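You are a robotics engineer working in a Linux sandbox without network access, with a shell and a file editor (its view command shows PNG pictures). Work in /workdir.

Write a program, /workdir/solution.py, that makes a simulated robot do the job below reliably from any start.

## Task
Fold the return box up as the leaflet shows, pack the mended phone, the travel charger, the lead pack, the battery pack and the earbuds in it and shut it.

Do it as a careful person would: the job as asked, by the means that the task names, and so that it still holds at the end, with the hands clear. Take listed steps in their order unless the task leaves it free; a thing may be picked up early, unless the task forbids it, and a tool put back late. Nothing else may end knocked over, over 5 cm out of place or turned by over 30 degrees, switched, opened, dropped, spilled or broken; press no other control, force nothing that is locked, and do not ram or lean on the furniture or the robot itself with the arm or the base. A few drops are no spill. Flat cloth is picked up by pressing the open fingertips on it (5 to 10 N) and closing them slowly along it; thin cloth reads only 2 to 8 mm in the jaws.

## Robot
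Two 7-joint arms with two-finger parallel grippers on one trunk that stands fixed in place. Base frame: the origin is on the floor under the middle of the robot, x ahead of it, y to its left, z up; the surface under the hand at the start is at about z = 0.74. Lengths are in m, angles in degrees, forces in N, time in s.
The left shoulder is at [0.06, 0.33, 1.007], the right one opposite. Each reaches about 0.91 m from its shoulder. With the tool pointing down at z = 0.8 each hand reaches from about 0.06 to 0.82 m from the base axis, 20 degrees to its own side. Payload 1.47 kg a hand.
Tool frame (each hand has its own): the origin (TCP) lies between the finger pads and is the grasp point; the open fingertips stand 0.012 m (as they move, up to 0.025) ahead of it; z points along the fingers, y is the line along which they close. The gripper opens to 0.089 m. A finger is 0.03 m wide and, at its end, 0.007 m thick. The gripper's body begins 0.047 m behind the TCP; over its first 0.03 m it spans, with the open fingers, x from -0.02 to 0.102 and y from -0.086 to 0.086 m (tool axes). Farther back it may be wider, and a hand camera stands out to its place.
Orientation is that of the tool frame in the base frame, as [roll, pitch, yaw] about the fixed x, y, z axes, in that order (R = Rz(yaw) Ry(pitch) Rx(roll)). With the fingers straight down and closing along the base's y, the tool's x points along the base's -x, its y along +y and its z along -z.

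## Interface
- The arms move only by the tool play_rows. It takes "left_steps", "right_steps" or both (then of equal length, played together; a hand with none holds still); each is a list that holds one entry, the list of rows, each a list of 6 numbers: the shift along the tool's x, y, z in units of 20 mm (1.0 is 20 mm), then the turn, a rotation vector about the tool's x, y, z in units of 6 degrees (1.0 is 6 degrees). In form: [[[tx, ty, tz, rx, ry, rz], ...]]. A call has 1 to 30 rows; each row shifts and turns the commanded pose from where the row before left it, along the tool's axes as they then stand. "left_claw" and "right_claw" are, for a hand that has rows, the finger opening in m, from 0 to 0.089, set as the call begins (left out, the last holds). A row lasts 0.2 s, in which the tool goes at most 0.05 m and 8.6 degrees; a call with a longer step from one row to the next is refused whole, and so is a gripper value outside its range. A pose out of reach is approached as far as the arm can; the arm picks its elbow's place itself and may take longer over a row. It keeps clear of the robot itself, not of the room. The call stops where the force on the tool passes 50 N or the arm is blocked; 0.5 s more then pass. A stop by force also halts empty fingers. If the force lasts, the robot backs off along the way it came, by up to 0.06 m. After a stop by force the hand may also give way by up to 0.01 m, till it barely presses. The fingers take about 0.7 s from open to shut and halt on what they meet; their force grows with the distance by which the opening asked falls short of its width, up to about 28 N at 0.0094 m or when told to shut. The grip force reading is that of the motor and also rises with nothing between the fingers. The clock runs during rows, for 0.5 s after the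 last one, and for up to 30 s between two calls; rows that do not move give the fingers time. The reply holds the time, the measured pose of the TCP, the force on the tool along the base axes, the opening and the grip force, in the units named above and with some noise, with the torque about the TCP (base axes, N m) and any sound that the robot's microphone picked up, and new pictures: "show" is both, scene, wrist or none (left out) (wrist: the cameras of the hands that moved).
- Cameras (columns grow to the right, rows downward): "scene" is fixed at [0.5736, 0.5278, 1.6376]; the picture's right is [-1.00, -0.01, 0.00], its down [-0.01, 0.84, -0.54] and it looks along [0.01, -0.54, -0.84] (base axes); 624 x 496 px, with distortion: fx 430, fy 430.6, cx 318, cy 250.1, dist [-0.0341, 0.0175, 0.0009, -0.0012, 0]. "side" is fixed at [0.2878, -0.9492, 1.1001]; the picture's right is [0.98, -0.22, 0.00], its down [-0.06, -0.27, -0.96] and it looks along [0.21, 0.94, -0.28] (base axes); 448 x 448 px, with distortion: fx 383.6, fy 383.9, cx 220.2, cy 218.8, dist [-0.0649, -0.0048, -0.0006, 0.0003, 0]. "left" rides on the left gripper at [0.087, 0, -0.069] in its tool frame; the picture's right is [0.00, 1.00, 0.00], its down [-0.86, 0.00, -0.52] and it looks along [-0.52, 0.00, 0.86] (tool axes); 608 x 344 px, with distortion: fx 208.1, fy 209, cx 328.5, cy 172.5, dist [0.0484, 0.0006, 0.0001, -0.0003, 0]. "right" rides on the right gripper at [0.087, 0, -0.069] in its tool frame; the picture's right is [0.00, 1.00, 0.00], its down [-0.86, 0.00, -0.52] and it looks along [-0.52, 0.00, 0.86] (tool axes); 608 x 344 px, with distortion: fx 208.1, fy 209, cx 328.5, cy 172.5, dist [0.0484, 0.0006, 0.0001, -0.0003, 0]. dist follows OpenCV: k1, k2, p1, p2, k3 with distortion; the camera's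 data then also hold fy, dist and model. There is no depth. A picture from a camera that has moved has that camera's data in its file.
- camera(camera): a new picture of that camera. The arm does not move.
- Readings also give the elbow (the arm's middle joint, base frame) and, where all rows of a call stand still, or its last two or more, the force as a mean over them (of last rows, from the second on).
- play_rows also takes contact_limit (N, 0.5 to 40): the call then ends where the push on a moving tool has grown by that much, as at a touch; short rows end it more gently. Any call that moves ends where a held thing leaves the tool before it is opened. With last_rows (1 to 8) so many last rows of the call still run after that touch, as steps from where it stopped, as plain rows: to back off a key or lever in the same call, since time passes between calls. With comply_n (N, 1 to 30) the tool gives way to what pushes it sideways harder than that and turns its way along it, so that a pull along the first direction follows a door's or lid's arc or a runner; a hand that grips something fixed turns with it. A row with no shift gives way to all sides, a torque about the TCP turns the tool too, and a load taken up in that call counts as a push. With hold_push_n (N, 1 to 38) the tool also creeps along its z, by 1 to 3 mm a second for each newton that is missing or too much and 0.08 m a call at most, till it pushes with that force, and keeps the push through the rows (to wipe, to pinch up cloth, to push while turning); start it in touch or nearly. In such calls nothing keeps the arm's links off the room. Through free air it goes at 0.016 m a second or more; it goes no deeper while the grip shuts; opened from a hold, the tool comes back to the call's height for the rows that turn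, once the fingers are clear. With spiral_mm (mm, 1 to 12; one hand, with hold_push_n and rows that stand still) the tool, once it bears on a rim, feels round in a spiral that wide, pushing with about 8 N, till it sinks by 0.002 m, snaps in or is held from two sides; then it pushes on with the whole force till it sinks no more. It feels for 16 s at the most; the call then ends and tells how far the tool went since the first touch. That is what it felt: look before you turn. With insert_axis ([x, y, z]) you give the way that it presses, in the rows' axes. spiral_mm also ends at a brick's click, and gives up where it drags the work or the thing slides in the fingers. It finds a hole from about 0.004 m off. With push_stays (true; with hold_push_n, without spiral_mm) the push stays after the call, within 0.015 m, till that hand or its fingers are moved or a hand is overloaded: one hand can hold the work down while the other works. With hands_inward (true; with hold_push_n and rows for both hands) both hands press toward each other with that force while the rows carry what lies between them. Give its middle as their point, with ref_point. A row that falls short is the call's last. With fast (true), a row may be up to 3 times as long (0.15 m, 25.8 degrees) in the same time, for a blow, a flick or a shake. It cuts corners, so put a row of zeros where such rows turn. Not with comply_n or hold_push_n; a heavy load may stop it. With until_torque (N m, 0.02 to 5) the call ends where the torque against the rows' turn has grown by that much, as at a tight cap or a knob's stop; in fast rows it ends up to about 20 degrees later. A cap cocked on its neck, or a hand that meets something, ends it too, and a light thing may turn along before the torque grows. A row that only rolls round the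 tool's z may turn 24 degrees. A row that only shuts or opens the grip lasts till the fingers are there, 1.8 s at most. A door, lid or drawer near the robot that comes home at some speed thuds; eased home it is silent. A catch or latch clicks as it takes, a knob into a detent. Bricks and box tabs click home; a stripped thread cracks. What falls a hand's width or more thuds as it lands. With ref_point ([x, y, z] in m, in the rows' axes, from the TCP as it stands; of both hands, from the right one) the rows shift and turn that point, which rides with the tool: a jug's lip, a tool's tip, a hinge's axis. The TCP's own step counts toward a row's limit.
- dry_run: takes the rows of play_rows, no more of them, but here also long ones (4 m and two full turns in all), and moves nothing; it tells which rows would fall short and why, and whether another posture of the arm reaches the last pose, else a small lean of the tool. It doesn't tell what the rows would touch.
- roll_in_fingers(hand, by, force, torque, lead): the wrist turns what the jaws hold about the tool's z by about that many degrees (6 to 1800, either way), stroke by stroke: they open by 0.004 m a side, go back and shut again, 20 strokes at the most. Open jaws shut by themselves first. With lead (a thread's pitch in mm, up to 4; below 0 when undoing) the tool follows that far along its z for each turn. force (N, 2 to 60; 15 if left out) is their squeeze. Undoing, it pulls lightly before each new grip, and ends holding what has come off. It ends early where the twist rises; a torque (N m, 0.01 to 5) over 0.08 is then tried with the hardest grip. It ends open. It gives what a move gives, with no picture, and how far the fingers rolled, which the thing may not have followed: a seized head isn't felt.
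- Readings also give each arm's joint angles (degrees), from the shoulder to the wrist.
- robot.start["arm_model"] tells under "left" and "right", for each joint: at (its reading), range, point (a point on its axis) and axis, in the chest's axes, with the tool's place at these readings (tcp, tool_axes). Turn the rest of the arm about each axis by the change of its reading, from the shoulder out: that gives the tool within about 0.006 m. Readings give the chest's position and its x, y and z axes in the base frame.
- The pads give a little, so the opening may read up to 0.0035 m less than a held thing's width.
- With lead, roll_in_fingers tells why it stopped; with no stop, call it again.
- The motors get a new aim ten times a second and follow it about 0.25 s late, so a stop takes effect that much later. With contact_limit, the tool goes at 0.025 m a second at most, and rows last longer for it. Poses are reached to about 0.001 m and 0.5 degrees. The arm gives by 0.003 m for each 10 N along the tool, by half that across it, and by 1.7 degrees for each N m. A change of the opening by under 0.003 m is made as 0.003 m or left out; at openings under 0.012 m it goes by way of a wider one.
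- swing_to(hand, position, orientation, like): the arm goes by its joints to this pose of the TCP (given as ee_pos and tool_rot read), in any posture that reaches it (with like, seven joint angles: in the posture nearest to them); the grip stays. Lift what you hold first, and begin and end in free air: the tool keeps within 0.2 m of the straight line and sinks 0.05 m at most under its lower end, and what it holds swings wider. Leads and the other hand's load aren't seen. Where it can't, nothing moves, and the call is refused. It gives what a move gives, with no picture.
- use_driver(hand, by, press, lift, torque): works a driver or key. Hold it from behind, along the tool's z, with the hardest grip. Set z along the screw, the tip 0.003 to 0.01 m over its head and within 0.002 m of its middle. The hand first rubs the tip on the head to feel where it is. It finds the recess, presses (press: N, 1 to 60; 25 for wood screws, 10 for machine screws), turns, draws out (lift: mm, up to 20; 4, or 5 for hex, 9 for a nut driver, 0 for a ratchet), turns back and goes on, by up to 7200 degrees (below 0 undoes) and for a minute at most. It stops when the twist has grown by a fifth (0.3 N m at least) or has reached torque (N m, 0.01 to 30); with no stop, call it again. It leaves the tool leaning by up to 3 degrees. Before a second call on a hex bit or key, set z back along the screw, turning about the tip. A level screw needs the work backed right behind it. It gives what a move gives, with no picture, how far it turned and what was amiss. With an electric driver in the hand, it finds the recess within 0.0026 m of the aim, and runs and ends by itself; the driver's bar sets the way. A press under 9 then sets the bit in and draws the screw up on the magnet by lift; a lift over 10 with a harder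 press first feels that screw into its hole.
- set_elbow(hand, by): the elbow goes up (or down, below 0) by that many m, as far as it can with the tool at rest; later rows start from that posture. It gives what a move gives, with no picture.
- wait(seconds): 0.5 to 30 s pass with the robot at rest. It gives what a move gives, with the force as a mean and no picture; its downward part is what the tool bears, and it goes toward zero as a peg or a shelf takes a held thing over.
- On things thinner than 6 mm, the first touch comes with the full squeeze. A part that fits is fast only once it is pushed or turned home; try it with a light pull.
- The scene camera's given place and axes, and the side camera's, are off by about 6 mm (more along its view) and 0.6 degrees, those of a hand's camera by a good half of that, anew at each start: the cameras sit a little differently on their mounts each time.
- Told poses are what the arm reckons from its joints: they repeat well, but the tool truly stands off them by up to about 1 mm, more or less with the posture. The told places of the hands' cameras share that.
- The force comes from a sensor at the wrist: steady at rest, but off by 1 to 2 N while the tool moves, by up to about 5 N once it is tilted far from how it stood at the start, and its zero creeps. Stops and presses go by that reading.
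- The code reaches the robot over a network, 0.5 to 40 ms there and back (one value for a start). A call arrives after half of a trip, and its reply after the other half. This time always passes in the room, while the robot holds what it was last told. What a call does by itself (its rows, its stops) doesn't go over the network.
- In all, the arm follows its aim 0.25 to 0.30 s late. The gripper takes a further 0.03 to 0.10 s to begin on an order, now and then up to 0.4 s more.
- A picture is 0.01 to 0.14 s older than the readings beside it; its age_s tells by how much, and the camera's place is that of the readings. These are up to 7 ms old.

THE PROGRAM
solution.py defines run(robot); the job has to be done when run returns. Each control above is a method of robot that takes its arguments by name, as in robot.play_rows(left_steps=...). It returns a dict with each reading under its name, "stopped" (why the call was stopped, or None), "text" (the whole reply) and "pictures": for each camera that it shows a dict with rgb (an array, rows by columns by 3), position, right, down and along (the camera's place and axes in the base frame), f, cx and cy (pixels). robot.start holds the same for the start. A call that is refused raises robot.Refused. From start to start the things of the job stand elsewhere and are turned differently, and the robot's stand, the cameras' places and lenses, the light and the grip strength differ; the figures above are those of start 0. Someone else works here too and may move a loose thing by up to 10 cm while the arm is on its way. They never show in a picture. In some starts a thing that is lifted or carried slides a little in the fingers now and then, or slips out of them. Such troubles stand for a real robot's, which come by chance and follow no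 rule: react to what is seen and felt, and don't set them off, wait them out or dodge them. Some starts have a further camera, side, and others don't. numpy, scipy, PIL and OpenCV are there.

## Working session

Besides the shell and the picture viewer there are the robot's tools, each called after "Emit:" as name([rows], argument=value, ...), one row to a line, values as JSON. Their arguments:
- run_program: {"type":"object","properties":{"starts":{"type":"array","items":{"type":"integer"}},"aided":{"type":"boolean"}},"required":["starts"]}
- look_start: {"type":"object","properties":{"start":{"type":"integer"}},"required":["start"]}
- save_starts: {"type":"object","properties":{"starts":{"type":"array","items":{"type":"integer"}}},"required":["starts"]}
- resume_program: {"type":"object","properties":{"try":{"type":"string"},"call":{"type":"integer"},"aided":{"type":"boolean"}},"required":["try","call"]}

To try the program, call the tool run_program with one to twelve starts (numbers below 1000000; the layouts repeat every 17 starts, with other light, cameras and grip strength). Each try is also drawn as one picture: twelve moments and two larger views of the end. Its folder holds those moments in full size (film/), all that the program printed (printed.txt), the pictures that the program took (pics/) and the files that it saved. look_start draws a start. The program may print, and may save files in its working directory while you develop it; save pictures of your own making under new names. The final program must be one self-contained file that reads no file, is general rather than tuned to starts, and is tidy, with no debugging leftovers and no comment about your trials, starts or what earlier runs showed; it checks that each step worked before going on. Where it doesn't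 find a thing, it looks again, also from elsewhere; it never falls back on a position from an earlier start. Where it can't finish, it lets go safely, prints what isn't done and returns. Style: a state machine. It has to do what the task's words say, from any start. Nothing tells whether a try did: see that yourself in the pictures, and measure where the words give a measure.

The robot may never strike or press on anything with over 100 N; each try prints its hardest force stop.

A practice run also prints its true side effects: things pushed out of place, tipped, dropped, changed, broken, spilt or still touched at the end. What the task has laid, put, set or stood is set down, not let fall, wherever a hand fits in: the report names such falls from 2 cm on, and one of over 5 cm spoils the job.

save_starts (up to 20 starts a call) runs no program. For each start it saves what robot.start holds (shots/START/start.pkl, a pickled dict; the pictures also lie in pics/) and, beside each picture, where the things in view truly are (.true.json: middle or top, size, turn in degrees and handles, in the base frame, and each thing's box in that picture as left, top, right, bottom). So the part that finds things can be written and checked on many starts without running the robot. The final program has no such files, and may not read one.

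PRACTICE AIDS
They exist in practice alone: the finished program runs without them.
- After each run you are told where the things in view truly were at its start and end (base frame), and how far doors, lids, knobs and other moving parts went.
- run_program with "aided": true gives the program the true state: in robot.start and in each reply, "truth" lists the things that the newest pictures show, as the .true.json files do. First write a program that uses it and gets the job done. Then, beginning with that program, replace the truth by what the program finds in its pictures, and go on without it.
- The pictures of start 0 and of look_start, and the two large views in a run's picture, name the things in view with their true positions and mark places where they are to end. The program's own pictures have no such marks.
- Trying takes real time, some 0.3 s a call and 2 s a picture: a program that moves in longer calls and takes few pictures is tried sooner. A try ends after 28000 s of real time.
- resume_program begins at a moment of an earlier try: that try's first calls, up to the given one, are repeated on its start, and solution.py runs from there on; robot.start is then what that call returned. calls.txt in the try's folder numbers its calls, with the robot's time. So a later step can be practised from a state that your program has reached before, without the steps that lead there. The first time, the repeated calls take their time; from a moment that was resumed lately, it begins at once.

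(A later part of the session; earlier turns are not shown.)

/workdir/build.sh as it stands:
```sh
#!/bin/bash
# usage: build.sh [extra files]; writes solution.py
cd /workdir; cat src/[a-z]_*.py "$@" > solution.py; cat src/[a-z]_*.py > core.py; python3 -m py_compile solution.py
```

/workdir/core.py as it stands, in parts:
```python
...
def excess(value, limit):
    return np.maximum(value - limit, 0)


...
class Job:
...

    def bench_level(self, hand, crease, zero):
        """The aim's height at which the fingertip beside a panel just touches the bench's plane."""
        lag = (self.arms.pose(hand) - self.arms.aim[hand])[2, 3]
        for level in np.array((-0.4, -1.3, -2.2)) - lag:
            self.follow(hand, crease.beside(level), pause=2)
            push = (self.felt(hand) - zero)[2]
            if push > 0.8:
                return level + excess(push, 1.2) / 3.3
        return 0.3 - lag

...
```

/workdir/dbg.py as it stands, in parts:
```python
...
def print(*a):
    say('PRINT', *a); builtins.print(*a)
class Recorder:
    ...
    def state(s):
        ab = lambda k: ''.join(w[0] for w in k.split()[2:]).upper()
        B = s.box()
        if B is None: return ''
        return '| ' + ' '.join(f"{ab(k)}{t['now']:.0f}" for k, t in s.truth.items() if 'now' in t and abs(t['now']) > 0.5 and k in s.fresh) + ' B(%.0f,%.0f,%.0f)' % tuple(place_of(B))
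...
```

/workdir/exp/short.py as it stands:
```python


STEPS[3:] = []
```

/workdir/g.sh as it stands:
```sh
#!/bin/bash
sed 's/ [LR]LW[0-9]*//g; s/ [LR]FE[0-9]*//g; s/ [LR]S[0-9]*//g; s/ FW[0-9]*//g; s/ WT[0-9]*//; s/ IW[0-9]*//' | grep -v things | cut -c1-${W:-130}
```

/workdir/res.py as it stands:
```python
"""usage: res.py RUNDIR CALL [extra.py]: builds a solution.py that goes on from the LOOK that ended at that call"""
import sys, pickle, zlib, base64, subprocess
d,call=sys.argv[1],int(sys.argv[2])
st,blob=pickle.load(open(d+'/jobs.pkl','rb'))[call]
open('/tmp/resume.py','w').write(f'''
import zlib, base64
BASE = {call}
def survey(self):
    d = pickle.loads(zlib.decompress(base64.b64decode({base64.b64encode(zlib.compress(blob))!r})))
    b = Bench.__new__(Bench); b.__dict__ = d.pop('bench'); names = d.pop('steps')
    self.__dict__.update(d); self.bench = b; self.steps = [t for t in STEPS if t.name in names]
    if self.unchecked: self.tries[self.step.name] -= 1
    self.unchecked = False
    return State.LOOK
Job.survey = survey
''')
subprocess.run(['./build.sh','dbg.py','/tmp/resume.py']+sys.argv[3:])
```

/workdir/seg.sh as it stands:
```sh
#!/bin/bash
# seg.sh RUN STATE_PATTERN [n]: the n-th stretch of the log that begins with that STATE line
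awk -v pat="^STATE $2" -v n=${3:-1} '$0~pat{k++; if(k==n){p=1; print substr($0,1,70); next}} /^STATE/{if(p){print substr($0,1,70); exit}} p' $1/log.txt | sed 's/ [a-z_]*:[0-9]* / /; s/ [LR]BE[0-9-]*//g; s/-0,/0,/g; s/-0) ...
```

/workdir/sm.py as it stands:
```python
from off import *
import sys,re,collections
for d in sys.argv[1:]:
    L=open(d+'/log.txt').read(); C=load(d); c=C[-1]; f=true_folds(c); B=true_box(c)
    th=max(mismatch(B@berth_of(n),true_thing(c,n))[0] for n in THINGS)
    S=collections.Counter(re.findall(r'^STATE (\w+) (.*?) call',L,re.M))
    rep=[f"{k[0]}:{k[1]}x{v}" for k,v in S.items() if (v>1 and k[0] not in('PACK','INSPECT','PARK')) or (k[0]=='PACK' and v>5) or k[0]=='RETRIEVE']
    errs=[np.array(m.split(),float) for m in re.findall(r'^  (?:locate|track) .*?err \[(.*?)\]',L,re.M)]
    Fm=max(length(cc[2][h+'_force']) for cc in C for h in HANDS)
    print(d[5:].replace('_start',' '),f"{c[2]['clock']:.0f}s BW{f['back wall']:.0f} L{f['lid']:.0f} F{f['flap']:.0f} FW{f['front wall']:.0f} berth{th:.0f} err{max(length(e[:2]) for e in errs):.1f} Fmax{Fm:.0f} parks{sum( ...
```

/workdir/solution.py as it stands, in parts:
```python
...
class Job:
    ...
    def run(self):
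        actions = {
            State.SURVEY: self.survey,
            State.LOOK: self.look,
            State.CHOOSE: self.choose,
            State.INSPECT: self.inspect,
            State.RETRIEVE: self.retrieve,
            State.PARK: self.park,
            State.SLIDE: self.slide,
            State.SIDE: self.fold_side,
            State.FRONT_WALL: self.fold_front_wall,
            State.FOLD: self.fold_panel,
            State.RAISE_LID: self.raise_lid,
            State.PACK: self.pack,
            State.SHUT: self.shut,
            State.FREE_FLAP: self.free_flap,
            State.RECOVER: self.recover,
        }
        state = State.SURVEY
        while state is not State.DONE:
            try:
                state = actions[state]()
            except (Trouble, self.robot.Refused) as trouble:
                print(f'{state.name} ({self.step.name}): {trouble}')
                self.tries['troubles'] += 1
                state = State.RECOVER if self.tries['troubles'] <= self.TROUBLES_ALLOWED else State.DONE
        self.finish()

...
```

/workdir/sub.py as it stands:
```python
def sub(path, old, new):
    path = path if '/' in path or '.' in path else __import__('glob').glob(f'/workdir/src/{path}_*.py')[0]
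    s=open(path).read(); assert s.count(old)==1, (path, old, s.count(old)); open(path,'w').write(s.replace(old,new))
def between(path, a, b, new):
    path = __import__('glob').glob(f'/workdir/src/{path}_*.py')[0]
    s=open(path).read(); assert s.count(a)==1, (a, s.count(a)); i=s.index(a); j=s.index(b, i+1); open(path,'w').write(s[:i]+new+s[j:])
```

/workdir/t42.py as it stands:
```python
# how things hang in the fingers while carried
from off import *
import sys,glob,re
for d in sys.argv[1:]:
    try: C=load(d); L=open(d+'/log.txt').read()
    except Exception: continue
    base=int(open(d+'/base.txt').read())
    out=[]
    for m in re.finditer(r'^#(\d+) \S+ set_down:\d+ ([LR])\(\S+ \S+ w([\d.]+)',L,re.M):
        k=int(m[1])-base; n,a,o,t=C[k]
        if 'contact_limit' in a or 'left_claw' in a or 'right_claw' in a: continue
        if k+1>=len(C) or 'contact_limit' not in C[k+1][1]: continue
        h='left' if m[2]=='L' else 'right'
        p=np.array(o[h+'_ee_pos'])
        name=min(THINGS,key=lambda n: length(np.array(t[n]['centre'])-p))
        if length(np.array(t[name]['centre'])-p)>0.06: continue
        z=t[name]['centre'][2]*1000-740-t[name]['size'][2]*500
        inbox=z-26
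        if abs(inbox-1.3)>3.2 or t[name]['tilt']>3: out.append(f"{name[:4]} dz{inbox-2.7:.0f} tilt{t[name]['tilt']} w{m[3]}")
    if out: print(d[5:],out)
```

```bash
cd /workdir && python3 - <<'EOF'
from sub import *
sub('h','''    def bench_level(self, hand, crease, zero):
        """The aim's height at which the fingertip beside a panel just touches the bench's plane."""
''','''    def bench_level(self, hand, crease, zero):
        """The aim's height at which the fingertip beside a panel just clears the bench's plane."""
''')
sub('h',"return level + excess(push, 1.2) / 3.3","return level + push / 3.3 + 0.3")
EOF
python3 res.py runs/073_start144 104 exp/short.py
```

```text
(no output)
```

Emit:
resume_program(try="runs/073_start144", call=104, aided=true)

```text
start 144: the program ran to its end; ended at 291 s after 58 calls; force stops 0; side effects: none; picture: runs/076_start144/film.png
truly, at the start (base frame, m): return box middle [0.393, 0.117, 0.741], turned -79.0 degrees; mended phone middle [0.594, 0.314, 0.748], turned -158.0 degrees; return box inside top [0.395, 0.117, 0.743], turned -79.0 degrees; travel charger middle [0.453, 0.411, 0.751], turned -110.0 degrees; lead pack middle [0.419, -0.117, 0.75], turned 152.0 degrees; battery pack middle [0.408, -0.297, 0.748], turned 31.0 degrees; earbuds middle [0.468, -0.188, 0.751], turned -9.0 degrees; return box right back ear middle [0.502, 0.001, 0.741], turned to 0.0 degrees (shut 90.0, open 0.0); return box leaflet middle [0.637, -0.305, 0.873], turned -90.0 degrees; return box right lid wing middle [0.582, 0.027, 0.741], turned to 0.0 degrees (shut 90.0, open 0.0); return box right side middle [0.419, -0.016, 0.741], turned to 0.0 degrees (shut 90.0, open 0.0); return box left side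 middle [0.367, 0.249, 0.741], turned to 0.0 degrees (shut 90.0, open 0.0); return box left back ear middle [0.45, 0.265, 0.741], turned to 0.0 degrees (shut 90.0, open 0.0); return box right front ear middle [0.333, -0.032, 0.741], turned to -0.0 degrees (shut 90.0, open 0.0); return box back wall middle [0.477, 0.133, 0.741], turned to -0.0 degrees (shut 90.0, open 0.0); return box lid middle [0.555, 0.148, 0.741], turned to -0.0 degrees (shut 90.0, open 0.0)
truly, at the end (base frame, m): return box middle [0.426, 0.085, 0.742], turned -82.0 degrees; mended phone middle [0.62, 0.442, 0.748], turned 12.0 degrees; return box inside top [0.428, 0.085, 0.743], turned -82.0 degrees; travel charger middle [0.453, 0.411, 0.751], turned -110.0 degrees; lead pack middle [0.419, -0.117, 0.75], turned 152.0 degrees; battery pack middle [0.408, -0.297, 0.748], turned 31.0 degrees; earbuds middle [0.468, -0.188, 0.751], turned -9.0 degrees; return box left side middle [0.411, 0.195, 0.765], turned to 90.1 degrees (shut 90.0, open 0.0); return box left back ear middle [0.477, 0.178, 0.765], turned to 81.1 degrees (shut 90.0, open 0.0); return box left front ear middle [0.357, 0.158, 0.765], turned to 89.6 degrees (shut 90.0, open 0.0); return box leaflet middle [0.637, -0.305, 0.873], turned -90.0 degrees; return box wall top middle [0.368, 0.077, 0.788], turned to 90.7 degrees (shut 90.0, open 0.0); return box left lid wing middle [0.576, 0.231, 0.742], turned to 0.0 degrees (shut 90.0, open 0.0); power bank sleeve middle [0.48, 0.525, 0.781], turned -90.0 degrees; return box inner wall middle [0.372, 0.077, 0.765], turned to 88.4 degrees (shut 90.0, open 0.0); return box front wall middle [0.365, 0.076, 0.765], turned to 89.4 degrees (shut 90.0, open 0.0)
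truly, parts that move: return box right back ear turns from 90 (shut) to 0 (open) degrees: 0 at the start, -55 to 141.3 on the way, 81.2 at the end; return box right lid wing turns from 90 (shut) to 0 (open) degrees: 0 at the start, 0 to 0.2 on the way, 0.2 at the end; return box right side turns from 90 (shut) to 0 (open) degrees: 0 at the start, 0 to 153.5 on the way, 90.1 at the end; return box left side turns from 90 (shut) to 0 (open) degrees: 0 at the start, 0 to 152.6 on the way, 90.1 at the end; return box left back ear turns from 90 (shut) to 0 (open) degrees: 0 at the start, -51.8 to 142.3 on the way, 81.1 at the end; return box right front ear turns from 90 (shut) to 0 (open) degrees: -0 at the start, -55 to 148.5 on the way, 89.6 at the end; return box back wall turns from 90 (shut) to 0 (open) degrees: -0 at the start, -0.1 to 0.3 on the way, -0.1 at the end; return box lid turns from 90 (shut) to 0 (open) degrees: -0 at the start, -0 to -0 on the way, -0 at the end
```

```bash
cd /workdir && cat > t46.py <<'EOF'
import sys,re
for d in sys.argv[1:]:
    L=open(d+'/log.txt').read().splitlines()
    out=[];prev=''
    for i,l in enumerate(L):
        m=re.match(r'#\d+ \S+ (\w+):\d+ [LR]\(([-\d]+),([-\d]+),([-\d.]+)\) F\(([-\d]+),([-\d]+),([-\d]+)\)',l)
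        if not m: continue
        if prev and prev[1]=='engage' and m[1] in('bend','raise_front_wall'):
            out.append(f"z{float(prev[4]):.1f}>{(int(m[5])**2+int(m[6])**2+int(m[7])**2)**.5:.0f}N")
        prev=m
    print(d[5:],len(out),*out)
EOF
python3 t46.py runs/072* runs/073* runs/076*; ./build.sh dbg.py
```

```text
072_start143 7 z0.3>13N z0.7>13N z-1.1>21N z1.3>4N z0.3>15N z0.8>12N z2.5>11N
072_start144 7 z-0.2>15N z0.1>13N z-0.1>18N z1.8>5N z-0.5>14N z-0.2>15N z1.6>10N
072_start145 7 z0.0>12N z-0.1>12N z0.2>17N z0.8>5N z0.1>14N z0.0>13N z2.5>11N
072_start146 7 z0.1>15N z0.5>15N z0.0>17N z1.4>2N z0.1>14N z0.0>13N z0.9>12N
072_start147 7 z0.2>15N z-0.2>14N z-0.3>18N z0.6>4N z0.5>13N z-0.5>14N z3.4>11N
072_start148 7 z0.0>14N z0.1>15N z0.0>18N z1.7>3N z-0.2>14N z0.1>15N z2.0>11N
073_start144 7 z-0.1>14N z-0.1>14N z0.1>16N z1.3>4N z-0.4>13N z0.3>14N z2.2>10N
073_start145 7 z0.0>15N z0.3>15N z-0.5>17N z1.3>4N z0.1>13N z0.1>13N z2.7>10N
073_start149 7 z0.4>14N z-0.8>14N z-0.3>18N z0.9>2N z0.1>12N z-1.0>14N z1.0>12N
073_start150 7 z0.5>15N z-0.2>12N z-0.7>19N z1.2>4N z0.6>13N z-0.2>14N z2.9>11N
073_start151 7 z0.4>13N z0.6>14N z-0.8>18N z1.0>3N z0.1>13N z0.3>13N z2.6>10N
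073_start152 7 z0.2>12N z0.5>15N z0.0>15N z0.0>3N z0.1>12N z0.4>12N z2.5>11N
076_start144 2 z-0.1>17N z1.3>5N
```

Emit:
run_program(starts=[153,154,155,156,157,158], aided=true)

```text
start 153: the program ran to its end; ended at 631 s after 333 calls; force stops 0; side effects: none; picture: runs/077_start153/film.png
truly, at the start (base frame, m): return box middle [0.567, 0.0, 0.741], turned -59.0 degrees; mended phone middle [0.384, 0.333, 0.748], turned 27.0 degrees; return box inside top [0.569, 0.001, 0.743], turned -59.0 degrees; travel charger middle [0.543, 0.266, 0.751], turned -50.0 degrees; lead pack middle [0.384, -0.193, 0.75], turned -8.0 degrees; battery pack middle [0.475, -0.32, 0.748], turned 21.0 degrees; earbuds middle [0.554, -0.256, 0.751], turned -55.0 degrees; return box left side middle [0.497, 0.116, 0.741], turned to 0.0 degrees (shut 90.0, open 0.0); return box left front ear middle [0.423, 0.07, 0.741], turned to -0.0 degrees (shut 90.0, open 0.0); return box left back ear middle [0.57, 0.16, 0.741], turned to 0.0 degrees (shut 90.0, open 0.0); return box inner wall middle [0.449, -0.072, 0.741], turned to -0.0 degrees (shut 90.0, open 0.0); return box wall top middle [0.472, -0.058, 0.741], turned to -0.0 degrees (shut 90.0, open 0.0); return box right front ear middle [0.563, -0.16, 0.741], turned to -0.0 degrees (shut 90.0, open 0.0); return box front wall middle [0.495, -0.044, 0.741], turned to -0.0 degrees (shut 90.0, open 0.0); return box left lid wing middle [0.646, 0.194, 0.741], turned to 0.0 degrees (shut 90.0, open 0.0); return box back wall middle [0.64, 0.045, 0.741], turned to -0.0 degrees (shut 90.0, open 0.0)
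truly, at the end (base frame, m): return box middle [0.445, 0.085, 0.741], turned -81.0 degrees; mended phone middle [0.476, 0.089, 0.751], turned 9.0 degrees; return box inside top [0.447, 0.085, 0.743], turned -81.0 degrees; travel charger middle [0.419, 0.115, 0.754], turned 9.0 degrees; lead pack middle [0.461, 0.006, 0.753], turned -172.0 degrees; battery pack middle [0.437, 0.163, 0.751], turned 9.0 degrees; earbuds middle [0.431, 0.06, 0.754], turned 9.0 degrees; return box left lid wing middle [0.433, 0.191, 0.771], turned to 90.0 degrees (shut 90.0, open 0.0); return box left side middle [0.428, 0.195, 0.765], turned to 89.2 degrees (shut 90.0, open 0.0); return box left front ear middle [0.375, 0.158, 0.765], turned to 89.6 degrees (shut 90.0, open 0.0); return box left back ear middle [0.49, 0.178, 0.765], turned to 89.4 degrees (shut 90.0, open 0.0); return box lid middle [0.452, 0.086, 0.788], turned to 92.4 degrees (shut 90.0, open 0.0); shallow cell frame middle [0.403, 0.475, 0.746], turned -90.0 degrees; return box wall top middle [0.387, 0.076, 0.789], turned to 87.0 degrees (shut 90.0, open 0.0); power bank lid middle [0.49, 0.475, 0.751], turned -90.0 degrees; return box lid flap middle [0.395, 0.077, 0.769], turned to 87.0 degrees (shut 90.0, open 0.0)
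truly, parts that move: return box left side turns from 90 (shut) to 0 (open) degrees: 0 at the start, 0 to 153 on the way, 89.2 at the end; return box left front ear turns from 90 (shut) to 0 (open) degrees: -0 at the start, -53.5 to 152.4 on the way, 89.6 at the end; return box left back ear turns from 90 (shut) to 0 (open) degrees: 0 at the start, -53.5 to 144.2 on the way, 89.4 at the end; return box inner wall turns from 90 (shut) to 0 (open) degrees: -0 at the start, -0.7 to 109.3 on the way, 92.4 at the end; return box wall top turns from 90 (shut) to 0 (open) degrees: -0 at the start, -0.2 to 98.5 on the way, 87 at the end; return box right front ear turns from 90 (shut) to 0 (open) degrees: -0 at the start, -52.7 to 146.2 on the way, 89.6 at the end; return box front wall turns from 90 (shut) to 0 (open) degrees: -0 at the start, -0.1 to 90.6 on the way, 89.4 at the end; return box left lid wing turns from 90 (shut) to 0 (open) degrees: 0 at the start, 0 to 157.8 on the way, 90 at the end

start 154: the program ran to its end; ended at 717 s after 383 calls; force stops 0; side effects: none; picture: runs/077_start154/film.png
truly, at the start (base frame, m): return box middle [0.47, -0.106, 0.741], turned -88.0 degrees; mended phone middle [0.393, 0.131, 0.748], turned 157.0 degrees; return box inside top [0.472, -0.106, 0.743], turned -88.0 degrees; travel charger middle [0.648, 0.107, 0.751], turned -15.0 degrees; lead pack middle [0.411, -0.424, 0.75], turned -148.0 degrees; battery pack middle [0.552, -0.388, 0.748], turned 17.0 degrees; earbuds middle [0.472, -0.337, 0.751], turned 130.0 degrees; return box left side middle [0.466, 0.029, 0.741], turned to 0.0 degrees (shut 90.0, open 0.0); return box left front ear middle [0.379, 0.026, 0.741], turned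 to -0.0 degrees (shut 90.0, open 0.0); return box left back ear middle [0.551, 0.031, 0.741], turned to 0.0 degrees (shut 90.0, open 0.0); return box right side middle [0.474, -0.241, 0.741], turned to 0.0 degrees (shut 90.0, open 0.0); return box right back ear middle [0.559, -0.239, 0.741], turned to 0.0 degrees (shut 90.0, open 0.0); return box leaflet middle [0.704, -0.502, 0.873], turned -89.0 degrees; return box right front ear middle [0.387, -0.244, 0.741], turned to -0.0 degrees (shut 90.0, open 0.0); return box left lid wing middle [0.634, 0.023, 0.741], turned to 0.0 degrees (shut 90.0, open 0.0); return box front wall middle [0.385, -0.109, 0.741], turned to -0.0 degrees (shut 90.0, open 0.0)
truly, at the end (base frame, m): return box middle [0.401, -0.042, 0.741], turned -78.0 degrees; mended phone middle [0.431, -0.035, 0.751], turned 12.0 degrees; return box inside top [0.402, -0.042, 0.743], turned -78.0 degrees; travel charger middle [0.37, -0.013, 0.754], turned -168.0 degrees; lead pack middle [0.42, -0.12, 0.753], turned -168.0 degrees; battery pack middle [0.386, 0.037, 0.751], turned 12.0 degrees; earbuds middle [0.384, -0.068, 0.754], turned 13.0 degrees; shallow cell frame middle [0.403, 0.325, 0.746], turned -90.0 degrees; power bank lid middle [0.49, 0.325, 0.751], turned -90.0 degrees; return box right lid wing middle [0.427, -0.144, 0.771], turned to 95.4 degrees (shut 90.0, open 0.0); return box right side middle [0.424, -0.151, 0.765], turned to 89.3 degrees (shut 90.0, open 0.0); power bank sleeve middle [0.58, 0.325, 0.781], turned -90.0 degrees; return box right front ear middle [0.361, -0.135, 0.765], turned to 89.6 degrees (shut 90.0, open 0.0); blue contact plate middle [0.4, 0.475, 0.752], turned -90.0 degrees; return box right back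 ear middle [0.476, -0.113, 0.765], turned to 89.4 degrees (shut 90.0, open 0.0); red contact plate middle [0.488, 0.475, 0.756], turned -90.0 degrees
truly, parts that move: return box left side turns from 90 (shut) to 0 (open) degrees: 0 at the start, 0 to 152.5 on the way, 89.3 at the end; return box left front ear turns from 90 (shut) to 0 (open) degrees: -0 at the start, -51.5 to 150.3 on the way, 89.6 at the end; return box left back ear turns from 90 (shut) to 0 (open) degrees: 0 at the start, -51.5 to 143.5 on the way, 89.4 at the end; return box right side turns from 90 (shut) to 0 (open) degrees: 0 at the start, 0 to 153.4 on the way, 89.3 at the end; return box right back ear turns from 90 (shut) to 0 (open) degrees: 0 at the start, -54.7 to 142.2 on the way, 89.4 at the end; return box right front ear turns from 90 (shut) to 0 (open) degrees: -0 at the start, -54.7 to 148.6 on the way, 89.6 at the end; return box left lid wing turns from 90 (shut) to 0 (open) degrees: 0 at the start, 0 to 157 on the way, 89.8 at the end; return box front wall turns from 90 (shut) to 0 (open) degrees: -0 at the start, -0.1 to 91 on the way, 89.4 at the end

start 155: the program ran to its end; ended at 696 s after 367 calls; force stops 0; side effects: none; picture: runs/077_start155/film.png
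truly, at the start (base frame, m): return box middle [0.544, -0.044, 0.741], turned -68.0 degrees; mended phone middle [0.603, 0.241, 0.748], turned 157.0 degrees; return box inside top [0.545, -0.043, 0.743], turned -68.0 degrees; travel charger middle [0.502, 0.198, 0.751], turned 107.0 degrees; lead pack middle [0.441, -0.316, 0.75], turned -10.0 degrees; battery pack middle [0.563, -0.303, 0.748], turned -67.0 degrees; earbuds middle [0.633, -0.231, 0.751], turned -83.0 degrees; return box left side middle [0.493, 0.082, 0.741], turned to 0.0 degrees (shut 90.0, open 0.0); return box left front ear middle [0.412, 0.049, 0.741], turned to -0.0 degrees (shut 90.0, open 0.0); return box left back ear middle [0.572, 0.113, 0.741], turned to 0.0 degrees (shut 90.0, open 0.0); return box front wall middle [0.465, -0.075, 0.741], turned to -0.0 degrees (shut 90.0, open 0.0); return box right front ear middle [0.513, -0.201, 0.741], turned to -0.0 degrees (shut 90.0, open 0.0); return box wall top middle [0.44, -0.085, 0.741], turned to -0.0 degrees (shut 90.0, open 0.0); return box left lid wing middle [0.653, 0.134, 0.741], turned to 0.0 degrees (shut 90.0, open 0.0); return box inner wall middle [0.415, -0.095, 0.741], turned to -0.0 degrees (shut 90.0, open 0.0); return box back wall middle [0.623, -0.012, 0.741], turned to -0.0 degrees (shut 90.0, open 0.0)
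truly, at the end (base frame, m): return box middle [0.446, 0.04, 0.741], turned -75.0 degrees; mended phone middle [0.477, 0.05, 0.751], turned 16.0 degrees; return box inside top [0.447, 0.04, 0.743], turned -75.0 degrees; travel charger middle [0.417, 0.067, 0.754], turned -164.0 degrees; lead pack middle [0.472, -0.036, 0.753], turned -165.0 degrees; battery pack middle [0.428, 0.12, 0.751], turned -165.0 degrees; earbuds middle [0.43, 0.012, 0.754], turned -165.0 degrees; shallow cell frame middle [0.453, 0.375, 0.746], turned -90.0 degrees; return box left lid wing middle [0.42, 0.144, 0.771], turned to 89.8 degrees (shut 90.0, open 0.0); return box left side middle [0.416, 0.148, 0.765], turned to 89.1 degrees (shut 90.0, open 0.0); power bank lid middle [0.54, 0.375, 0.751], turned -90.0 degrees; return box left back ear middle [0.479, 0.138, 0.765], turned to 89.5 degrees (shut 90.0, open 0.0); return box left front ear middle [0.367, 0.104, 0.765], turned to 89.6 degrees (shut 90.0, open 0.0); power bank sleeve middle [0.63, 0.375, 0.781], turned -90.0 degrees; blue contact plate middle [0.45, 0.525, 0.752], turned -90.0 degrees; return box lid middle [0.451, 0.041, 0.789], turned to 91.2 degrees (shut 90.0, open 0.0)
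truly, parts that move: return box left side turns from 90 (shut) to 0 (open) degrees: 0 at the start, 0 to 154.1 on the way, 89.1 at the end; return box left front ear turns from 90 (shut) to 0 (open) degrees: -0 at the start, -57.2 to 152.4 on the way, 89.6 at the end; return box left back ear turns from 90 (shut) to 0 (open) degrees: 0 at the start, -57.2 to 144.6 on the way, 89.5 at the end; return box front wall turns from 90 (shut) to 0 (open) degrees: -0 at the start, -0.6 to 90.6 on the way, 89.4 at the end; return box right front ear turns from 90 (shut) to 0 (open) degrees: -0 at the start, -54.6 to 148.1 on the way, 89.6 at the end; return box wall top turns from 90 (shut) to 0 (open) degrees: -0 at the start, -0.6 to 98.2 on the way, 86.1 at the end; return box left lid wing turns from 90 (shut) to 0 (open) degrees: 0 at the start, 0 to 159.8 on the way, 89.8 at the end; return box inner wall turns from 90 (shut) to 0 (open) degrees: -0 at the start, -0.2 to 108.8 on the way, 94.4 at the end

start 156: the program ran to its end; ended at 648 s after 342 calls; force stops 0; side effects: none; picture: runs/077_start156/film.png
truly, at the start (base frame, m): return box middle [0.49, 0.008, 0.741], turned -93.0 degrees; mended phone middle [0.486, 0.217, 0.748], turned 61.0 degrees; return box inside top [0.491, 0.008, 0.743], turned -93.0 degrees; travel charger middle [0.617, 0.27, 0.751], turned -141.0 degrees; lead pack middle [0.46, -0.296, 0.75], turned -52.0 degrees; battery pack middle [0.602, -0.211, 0.748], turned 92.0 degrees; earbuds middle [0.601, -0.31, 0.751], turned -92.0 degrees; return box left front ear middle [0.41, 0.148, 0.741], turned to -0.0 degrees (shut 90.0, open 0.0); return box left side middle [0.498, 0.143, 0.741], turned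 to 0.0 degrees (shut 90.0, open 0.0); return box right side middle [0.482, -0.127, 0.741], turned to 0.0 degrees (shut 90.0, open 0.0); return box right back ear middle [0.567, -0.132, 0.741], turned to 0.0 degrees (shut 90.0, open 0.0); return box right front ear middle [0.395, -0.122, 0.741], turned to -0.0 degrees (shut 90.0, open 0.0); return box front wall middle [0.405, 0.013, 0.741], turned to -0.0 degrees (shut 90.0, open 0.0); return box wall top middle [0.378, 0.014, 0.741], turned to -0.0 degrees (shut 90.0, open 0.0); return box left back ear middle [0.582, 0.138, 0.741], turned to 0.0 degrees (shut 90.0, open 0.0); return box inner wall middle [0.351, 0.016, 0.741], turned to -0.0 degrees (shut 90.0, open 0.0)
truly, at the end (base frame, m): return box middle [0.446, 0.04, 0.741], turned -74.0 degrees; mended phone middle [0.475, 0.051, 0.751], turned 16.0 degrees; return box inside top [0.448, 0.041, 0.743], turned -74.0 degrees; travel charger middle [0.415, 0.068, 0.754], turned -163.0 degrees; lead pack middle [0.47, -0.033, 0.753], turned -163.0 degrees; battery pack middle [0.425, 0.118, 0.751], turned 16.0 degrees; earbuds middle [0.43, 0.014, 0.754], turned -164.0 degrees; return box left lid wing middle [0.42, 0.144, 0.771], turned to 89.9 degrees (shut 90.0, open 0.0); return box left side middle [0.414, 0.148, 0.765], turned to 89.5 degrees (shut 90.0, open 0.0); shallow cell frame middle [0.453, 0.425, 0.746], turned -90.0 degrees; return box left back ear middle [0.478, 0.139, 0.765], turned to 89.4 degrees (shut 90.0, open 0.0); return box left front ear middle [0.367, 0.103, 0.765], turned to 89.6 degrees (shut 90.0, open 0.0); power bank lid middle [0.54, 0.425, 0.751], turned -90.0 degrees; return box right front ear middle [0.413, -0.055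, 0.765], turned to 89.6 degrees (shut 90.0, open 0.0); return box lid middle [0.453, 0.042, 0.788], turned to 92.8 degrees (shut 90.0, open 0.0); return box right side middle [0.478, -0.067, 0.765], turned to 89.6 degrees (shut 90.0, open 0.0)
truly, parts that move: return box left front ear turns from 90 (shut) to 0 (open) degrees: -0 at the start, -49.5 to 152 on the way, 89.6 at the end; return box left side turns from 90 (shut) to 0 (open) degrees: 0 at the start, 0 to 151.9 on the way, 89.5 at the end; return box right side turns from 90 (shut) to 0 (open) degrees: 0 at the start, 0 to 153.4 on the way, 89.6 at the end; return box right back ear turns from 90 (shut) to 0 (open) degrees: 0 at the start, -54.7 to 147.1 on the way, 89.4 at the end; return box right front ear turns from 90 (shut) to 0 (open) degrees: -0 at the start, -54.7 to 147.9 on the way, 89.6 at the end; return box front wall turns from 90 (shut) to 0 (open) degrees: -0 at the start, -0.1 to 90.9 on the way, 89.4 at the end; return box wall top turns from 90 (shut) to 0 (open) degrees: -0 at the start, -1 to 98.2 on the way, 90.3 at the end; return box left back ear turns from 90 (shut) to 0 (open) degrees: 0 at the start, -49.5 to 145.2 on the way, 89.4 at the end

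start 157: the program ran to its end; ended at 614 s after 324 calls; force stops 0; side effects: none; picture: runs/077_start157/film.png
truly, at the start (base frame, m): return box middle [0.527, -0.004, 0.741], turned -100.0 degrees; mended phone middle [0.358, 0.249, 0.748], turned -172.0 degrees; return box inside top [0.529, -0.004, 0.743], turned -100.0 degrees; travel charger middle [0.483, 0.274, 0.751], turned 145.0 degrees; lead pack middle [0.342, -0.242, 0.75], turned 78.0 degrees; battery pack middle [0.353, -0.144, 0.748], turned -74.0 degrees; earbuds middle [0.473, -0.319, 0.751], turned 159.0 degrees; return box left front ear middle [0.465, 0.144, 0.741], turned to -0.0 degrees (shut 90.0, open 0.0); return box left side middle [0.551, 0.129, 0.741], turned to 0.0 degrees (shut 90.0, open 0.0); return box right front ear middle [0.417, -0.121, 0.741], turned to -0.0 degrees (shut 90.0, open 0.0); return box right side middle [0.503, -0.137, 0.741], turned to 0.0 degrees (shut 90.0, open 0.0); power bank sleeve middle [0.53, 0.425, 0.781], turned -90.0 degrees; return box wall top middle [0.417, 0.016, 0.741], turned to -0.0 degrees (shut 90.0, open 0.0); return box front wall middle [0.444, 0.011, 0.741], turned to -0.0 degrees (shut 90.0, open 0.0); return box inner wall middle [0.391, 0.021, 0.741], turned to -0.0 degrees (shut 90.0, open 0.0); return box left back ear middle [0.635, 0.114, 0.741], turned to 0.0 degrees (shut 90.0, open 0.0)
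truly, at the end (base frame, m): return box middle [0.42, 0.044, 0.741], turned -87.0 degrees; mended phone middle [0.451, 0.046, 0.751], turned -176.0 degrees; return box inside top [0.422, 0.044, 0.743], turned -87.0 degrees; travel charger middle [0.398, 0.076, 0.754], turned -177.0 degrees; lead pack middle [0.429, -0.038, 0.753], turned 4.0 degrees; battery pack middle [0.418, 0.122, 0.751], turned -177.0 degrees; earbuds middle [0.4, 0.018, 0.754], turned -177.0 degrees; return box left lid wing middle [0.417, 0.151, 0.771], turned to 90.5 degrees (shut 90.0, open 0.0); return box left side middle [0.413, 0.156, 0.765], turned to 89.1 degrees (shut 90.0, open 0.0); power bank lid middle [0.44, 0.425, 0.751], turned -90.0 degrees; power bank sleeve middle [0.53, 0.425, 0.781], turned -90.0 degrees; shallow cell frame middle [0.353, 0.425, 0.746], turned -90.0 degrees; return box left front ear middle [0.357, 0.123, 0.765], turned to 89.6 degrees (shut 90.0, open 0.0); return box left back ear middle [0.473, 0.133, 0.765], turned to 89.4 degrees (shut 90.0, open 0.0); return box right side middle [0.427, -0.068, 0.765], turned to 89.1 degrees (shut 90.0, open 0.0); return box right lid wing middle [0.43, -0.062, 0.771], turned to 92.3 degrees (shut 90.0, open 0.0)
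truly, parts that move: return box left front ear turns from 90 (shut) to 0 (open) degrees: -0 at the start, -54.7 to 149.4 on the way, 89.6 at the end; return box left side turns from 90 (shut) to 0 (open) degrees: 0 at the start, 0 to 153.4 on the way, 89.1 at the end; return box right front ear turns from 90 (shut) to 0 (open) degrees: -0 at the start, -54 to 152.2 on the way, 89.6 at the end; return box right side turns from 90 (shut) to 0 (open) degrees: 0 at the start, 0 to 153.2 on the way, 89.1 at the end; return box wall top turns from 90 (shut) to 0 (open) degrees: -0 at the start, -0 to 97.9 on the way, 85.1 at the end; return box front wall turns from 90 (shut) to 0 (open) degrees: -0 at the start, -0.1 to 90.6 on the way, 89.4 at the end; return box inner wall turns from 90 (shut) to 0 (open) degrees: -0 at the start, -0.1 to 109.2 on the way, 94.1 at the end; return box left back ear turns from 90 (shut) to 0 (open) degrees: 0 at the start, -54.7 to 139 on the way, 89.4 at the end

start 158: the program ran to its end; ended at 703 s after 379 calls; force stops 0; side effects: none; picture: runs/077_start158/film.png
truly, at the start (base frame, m): return box middle [0.533, 0.039, 0.741], turned -98.0 degrees; mended phone middle [0.56, 0.284, 0.748], turned -178.0 degrees; return box inside top [0.534, 0.038, 0.743], turned -98.0 degrees; travel charger middle [0.813, 0.24, 0.751], turned 29.0 degrees; lead pack middle [0.488, -0.175, 0.75], turned -106.0 degrees; battery pack middle [0.517, -0.275, 0.748], turned 12.0 degrees; earbuds middle [0.615, -0.278, 0.751], turned -72.0 degrees; return box left side middle [0.552, 0.172, 0.741], turned to 0.0 degrees (shut 90.0, open 0.0); return box left front ear middle [0.465, 0.185, 0.741], turned to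 -0.0 degrees (shut 90.0, open 0.0); return box left back ear middle [0.635, 0.16, 0.741], turned to 0.0 degrees (shut 90.0, open 0.0); return box right side middle [0.514, -0.095, 0.741], turned to 0.0 degrees (shut 90.0, open 0.0); return box right front ear middle [0.427, -0.083, 0.741], turned to -0.0 degrees (shut 90.0, open 0.0); return box right back ear middle [0.598, -0.107, 0.741], turned to 0.0 degrees (shut 90.0, open 0.0); return box front wall middle [0.448, 0.051, 0.741], turned to -0.0 degrees (shut 90.0, open 0.0); return box left lid wing middle [0.716, 0.138, 0.741], turned to 0.0 degrees (shut 90.0, open 0.0); return box wall top middle [0.422, 0.054, 0.741], turned to -0.0 degrees (shut 90.0, open 0.0)
truly, at the end (base frame, m): return box middle [0.495, 0.099, 0.741], turned -74.0 degrees; mended phone middle [0.527, 0.108, 0.751], turned -165.0 degrees; return box inside top [0.497, 0.1, 0.743], turned -74.0 degrees; travel charger middle [0.467, 0.127, 0.754], turned -165.0 degrees; lead pack middle [0.52, 0.024, 0.753], turned -164.0 degrees; battery pack middle [0.478, 0.174, 0.751], turned 16.0 degrees; earbuds middle [0.48, 0.071, 0.754], turned -165.0 degrees; return box left lid wing middle [0.471, 0.203, 0.771], turned to 90.2 degrees (shut 90.0, open 0.0); return box left side middle [0.465, 0.207, 0.765], turned to 89.2 degrees (shut 90.0, open 0.0); return box left front ear middle [0.417, 0.163, 0.765], turned to 89.6 degrees (shut 90.0, open 0.0); return box left back ear middle [0.529, 0.197, 0.765], turned to 89.4 degrees (shut 90.0, open 0.0); return box wall top middle [0.439, 0.083, 0.789], turned to 88.5 degrees (shut 90.0, open 0.0); return box lid middle [0.502, 0.101, 0.789], turned to 92.6 degrees (shut 90.0, open 0.0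); return box lid flap middle [0.447, 0.086, 0.769], turned to 86.9 degrees (shut 90.0, open 0.0); return box inner wall middle [0.443, 0.084, 0.766], turned to 90.7 degrees (shut 90.0, open 0.0); return box front wall middle [0.436, 0.082, 0.765], turned to 89.4 degrees (shut 90.0, open 0.0)
truly, parts that move: return box left side turns from 90 (shut) to 0 (open) degrees: 0 at the start, 0 to 152.1 on the way, 89.2 at the end; return box left front ear turns from 90 (shut) to 0 (open) degrees: -0 at the start, -50.1 to 151.1 on the way, 89.6 at the end; return box left back ear turns from 90 (shut) to 0 (open) degrees: 0 at the start, -50 to 140.9 on the way, 89.4 at the end; return box right side turns from 90 (shut) to 0 (open) degrees: 0 at the start, 0 to 153.8 on the way, 89.2 at the end; return box right front ear turns from 90 (shut) to 0 (open) degrees: -0 at the start, -56 to 150.7 on the way, 89.6 at the end; return box right back ear turns from 90 (shut) to 0 (open) degrees: 0 at the start, -56 to 141.4 on the way, 89.4 at the end; return box front wall turns from 90 (shut) to 0 (open) degrees: -0 at the start, -0.1 to 91 on the way, 89.4 at the end; return box left lid wing turns from 90 (shut) to 0 (open) degrees: 0 at the start, 0 to 160.8 on the way, 90.2 at the end
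```

```bash
cd /workdir; python3 sm.py runs/077_* | cut -c1-200; python3 t46.py runs/077*; python3 t42.py runs/073* runs/077*; grep -h "placed" runs/073_*/log.txt runs/077_*/log.txt | awk '{n=$2; v=$(NF-3); if (v<20) {s[n]=s[n]" "v}} END{for(k in s) print k, s[k]}'; for r in 155 157; do ./seg.sh runs/077_start$r SHUT 1 | sed 's/ [LR]FE[0-9]*//g; s/ [LR]S[0-9]*//g' | tail -9 | cut -c1-150; done
```

```text
077 153 631s BW88 L92 F87 FW89 berth4 err3.4 Fmax36 parks1 slides2  
077 154 717s BW87 L93 F87 FW89 berth3 err4.0 Fmax35 parks4 slides1  
077 155 696s BW89 L91 F87 FW89 berth3 err3.7 Fmax34 parks3 slides2  
077 156 648s BW87 L93 F87 FW89 berth3 err3.2 Fmax36 parks2 slides1  
077 157 614s BW88 L92 F88 FW89 berth3 err2.1 Fmax34 parks1 slides1  
077 158 703s BW87 L93 F87 FW89 berth3 err2.9 Fmax35 parks3 slides3  
077_start153 7 z0.2>11N z-0.7>15N z0.1>19N z1.7>3N z0.0>12N z-0.5>14N z4.4>10N
077_start154 7 z0.0>12N z0.5>16N z0.4>16N z1.0>4N z-0.3>14N z0.4>12N z2.0>10N
077_start155 7 z0.7>14N z0.0>12N z-0.7>18N z1.3>2N z0.5>12N z0.1>12N z3.6>10N
077_start156 7 z0.3>13N z0.5>15N z-1.3>20N z1.2>3N z-0.3>13N z0.4>13N z2.4>10N
077_start157 7 z0.3>13N z-0.1>14N z0.1>17N z2.2>3N z0.4>11N z0.4>13N z3.2>10N
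077_start158 7 z0.3>13N z-0.1>14N z-0.5>19N z0.4>4N z0.1>11N z-0.2>14N z2.2>11N
073_start144 ['mend dz-7 tilt1 w43.9']
073_start145 ['trav dz-6 tilt3 w36.0', 'trav dz-11 tilt1 w36.0', 'lead dz-5 tilt1 w67.2']
battery  2.5 1.5 2.8 1.0 3.2 1.0 1.1 1.4 3.5 1.3 1.0 2.4
travel  2.0 1.7 1.5 1.0 3.7 1.7 0.9 3.4 1.2 1.4 1.9 1.9
earbuds  2.0 2.5 1.4 0.7 0.7 1.9 4.2 0.8 0.7 2.6 1.4 0.7
lead  1.7 1.2 2.1 1.4 2.1 1.5 0.9 0.7 2.4 2.8 2.2 2.1
mended  2.8 3.5 1.2 2.2 3.7 1.1 0.4 0.5 2.9 1.5 0.4 2.2
#359 675s R(-51,0,50.5) F(0,0,11) w71.6 | FW90 WT86 LLW90 IW94 BW90 L90 LF90 B(446,40,16)
#360 676s L(14,22,99.7) F(0,2,-1) | FW90 WT86 LLW90 IW94 BW90 L90 LF89 B(446,40,16)
#361 685s L(15,22,100.1) F(0,2,-1) R(-51,-1,50.5) F(-1,-1,12) w72.0 | FW90 WT86 LLW90 IW94 BW89 L91 LF88 B(446,40,15)
#362 686s L(16,20,130.7) F(-1,0,1) R(-52,-3,87.5) F(0,0,2) w70.5 stopped in row 3 (right hand): the held thing left the tool; the commanded pose is no
#363 687s L(13,21,159.9) F(-1,2,-1) R(-52,0,167.3) F(1,-1,0) w69.9 | FW89 WT86 LLW90 IW94 BW89 L91 LF87 B(446,40,15)
#364 692s L(51,120,191.1) F(0,1,-1) R(50,-120,188.9) F(0,1,0) | LLW90 RLW95 L91 B(446,40,15)
  locate shutting the lid err [ 1.4 -0.6  0.3] {} 
  things {'mend': '2,1', 'trav': '1,1', 'lead': '1,0', 'batt': '4,0', 'earb': '3,0'}
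STATE DONE [] call 366 692s [447.5  39.7  15.3]   [[35, -17, -7, 141, 
#316 593s R(-52,0,50.0) F(-1,-1,12) w71.8 | WT85 FW89 IW94 BW89 LLW90 L91 LF89 B(420,44,3)
#317 594s L(14,22,100.2) F(0,1,0) | WT85 FW89 IW94 BW89 LLW90 L91 LF89 B(420,44,3)
#318 602s L(15,21,100.2) F(0,1,0) R(-52,0,50.0) F(-2,-2,11) w71.8 | WT85 FW89 IW94 BW89 LLW90 L91 LF88 B(420,44,3)
#319 604s L(16,22,150.4) F(0,0,0) R(-56,-2,132.9) F(-1,0,0) w70.3 stopped in row 3 (right hand): the held thing left the tool; the commanded pose is n
#320 605s L(15,20,165.2) F(0,1,0) R(-51,0,170.6) F(-1,0,0) w70.3 | WT85 FW89 IW94 BW88 LLW90 L92 LF88 B(420,44,3)
#321 610s L(50,120,189.8) F(0,0,0) R(50,-119,189.9) F(0,0,0) | RLW92 LLW90 L92 B(420,44,3)
  locate shutting the lid err [ 0.3 -2.1  0.3] {} 
  things {'mend': '2,1', 'trav': '1,0', 'lead': '1,1', 'batt': '1,0', 'earb': '0,0'}
STATE DONE [] call 323 610s [420.4  41.9   3.3]   [[19, -18, 7, 144, -
```

```bash
cd /workdir && python3 - <<'EOF'
from sub import *
sub('h',"""            except (Trouble, self.robot.Refused) as trouble:
                print(f'{state.name}""","""            except (Trouble, self.robot.Refused, ValueError, cv2.error) as trouble:
                print(f'{state.name}""")
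import cv2
a=cv2.imread('runs/077_start155/film.png'); cv2.imwrite('v/a.png',a[400:])
EOF
./build.sh; cp -r src src_bak_077; grep -c "" solution.py; grep -n "REC\|truth\|pickle" solution.py | head -3; md5sum solution.py
```

```text
1998
1140:                           'SIDE FRONT_WALL FOLD RAISE_LID PACK SHUT FREE_FLAP RECOVER DONE')
1404:            State.RECOVER: self.recover,
1413:                state = State.RECOVER if self.tries['troubles'] <= self.TROUBLES_ALLOWED else State.DONE
30e3292d24b6f1c76c74bddcb6479f14  solution.py
```

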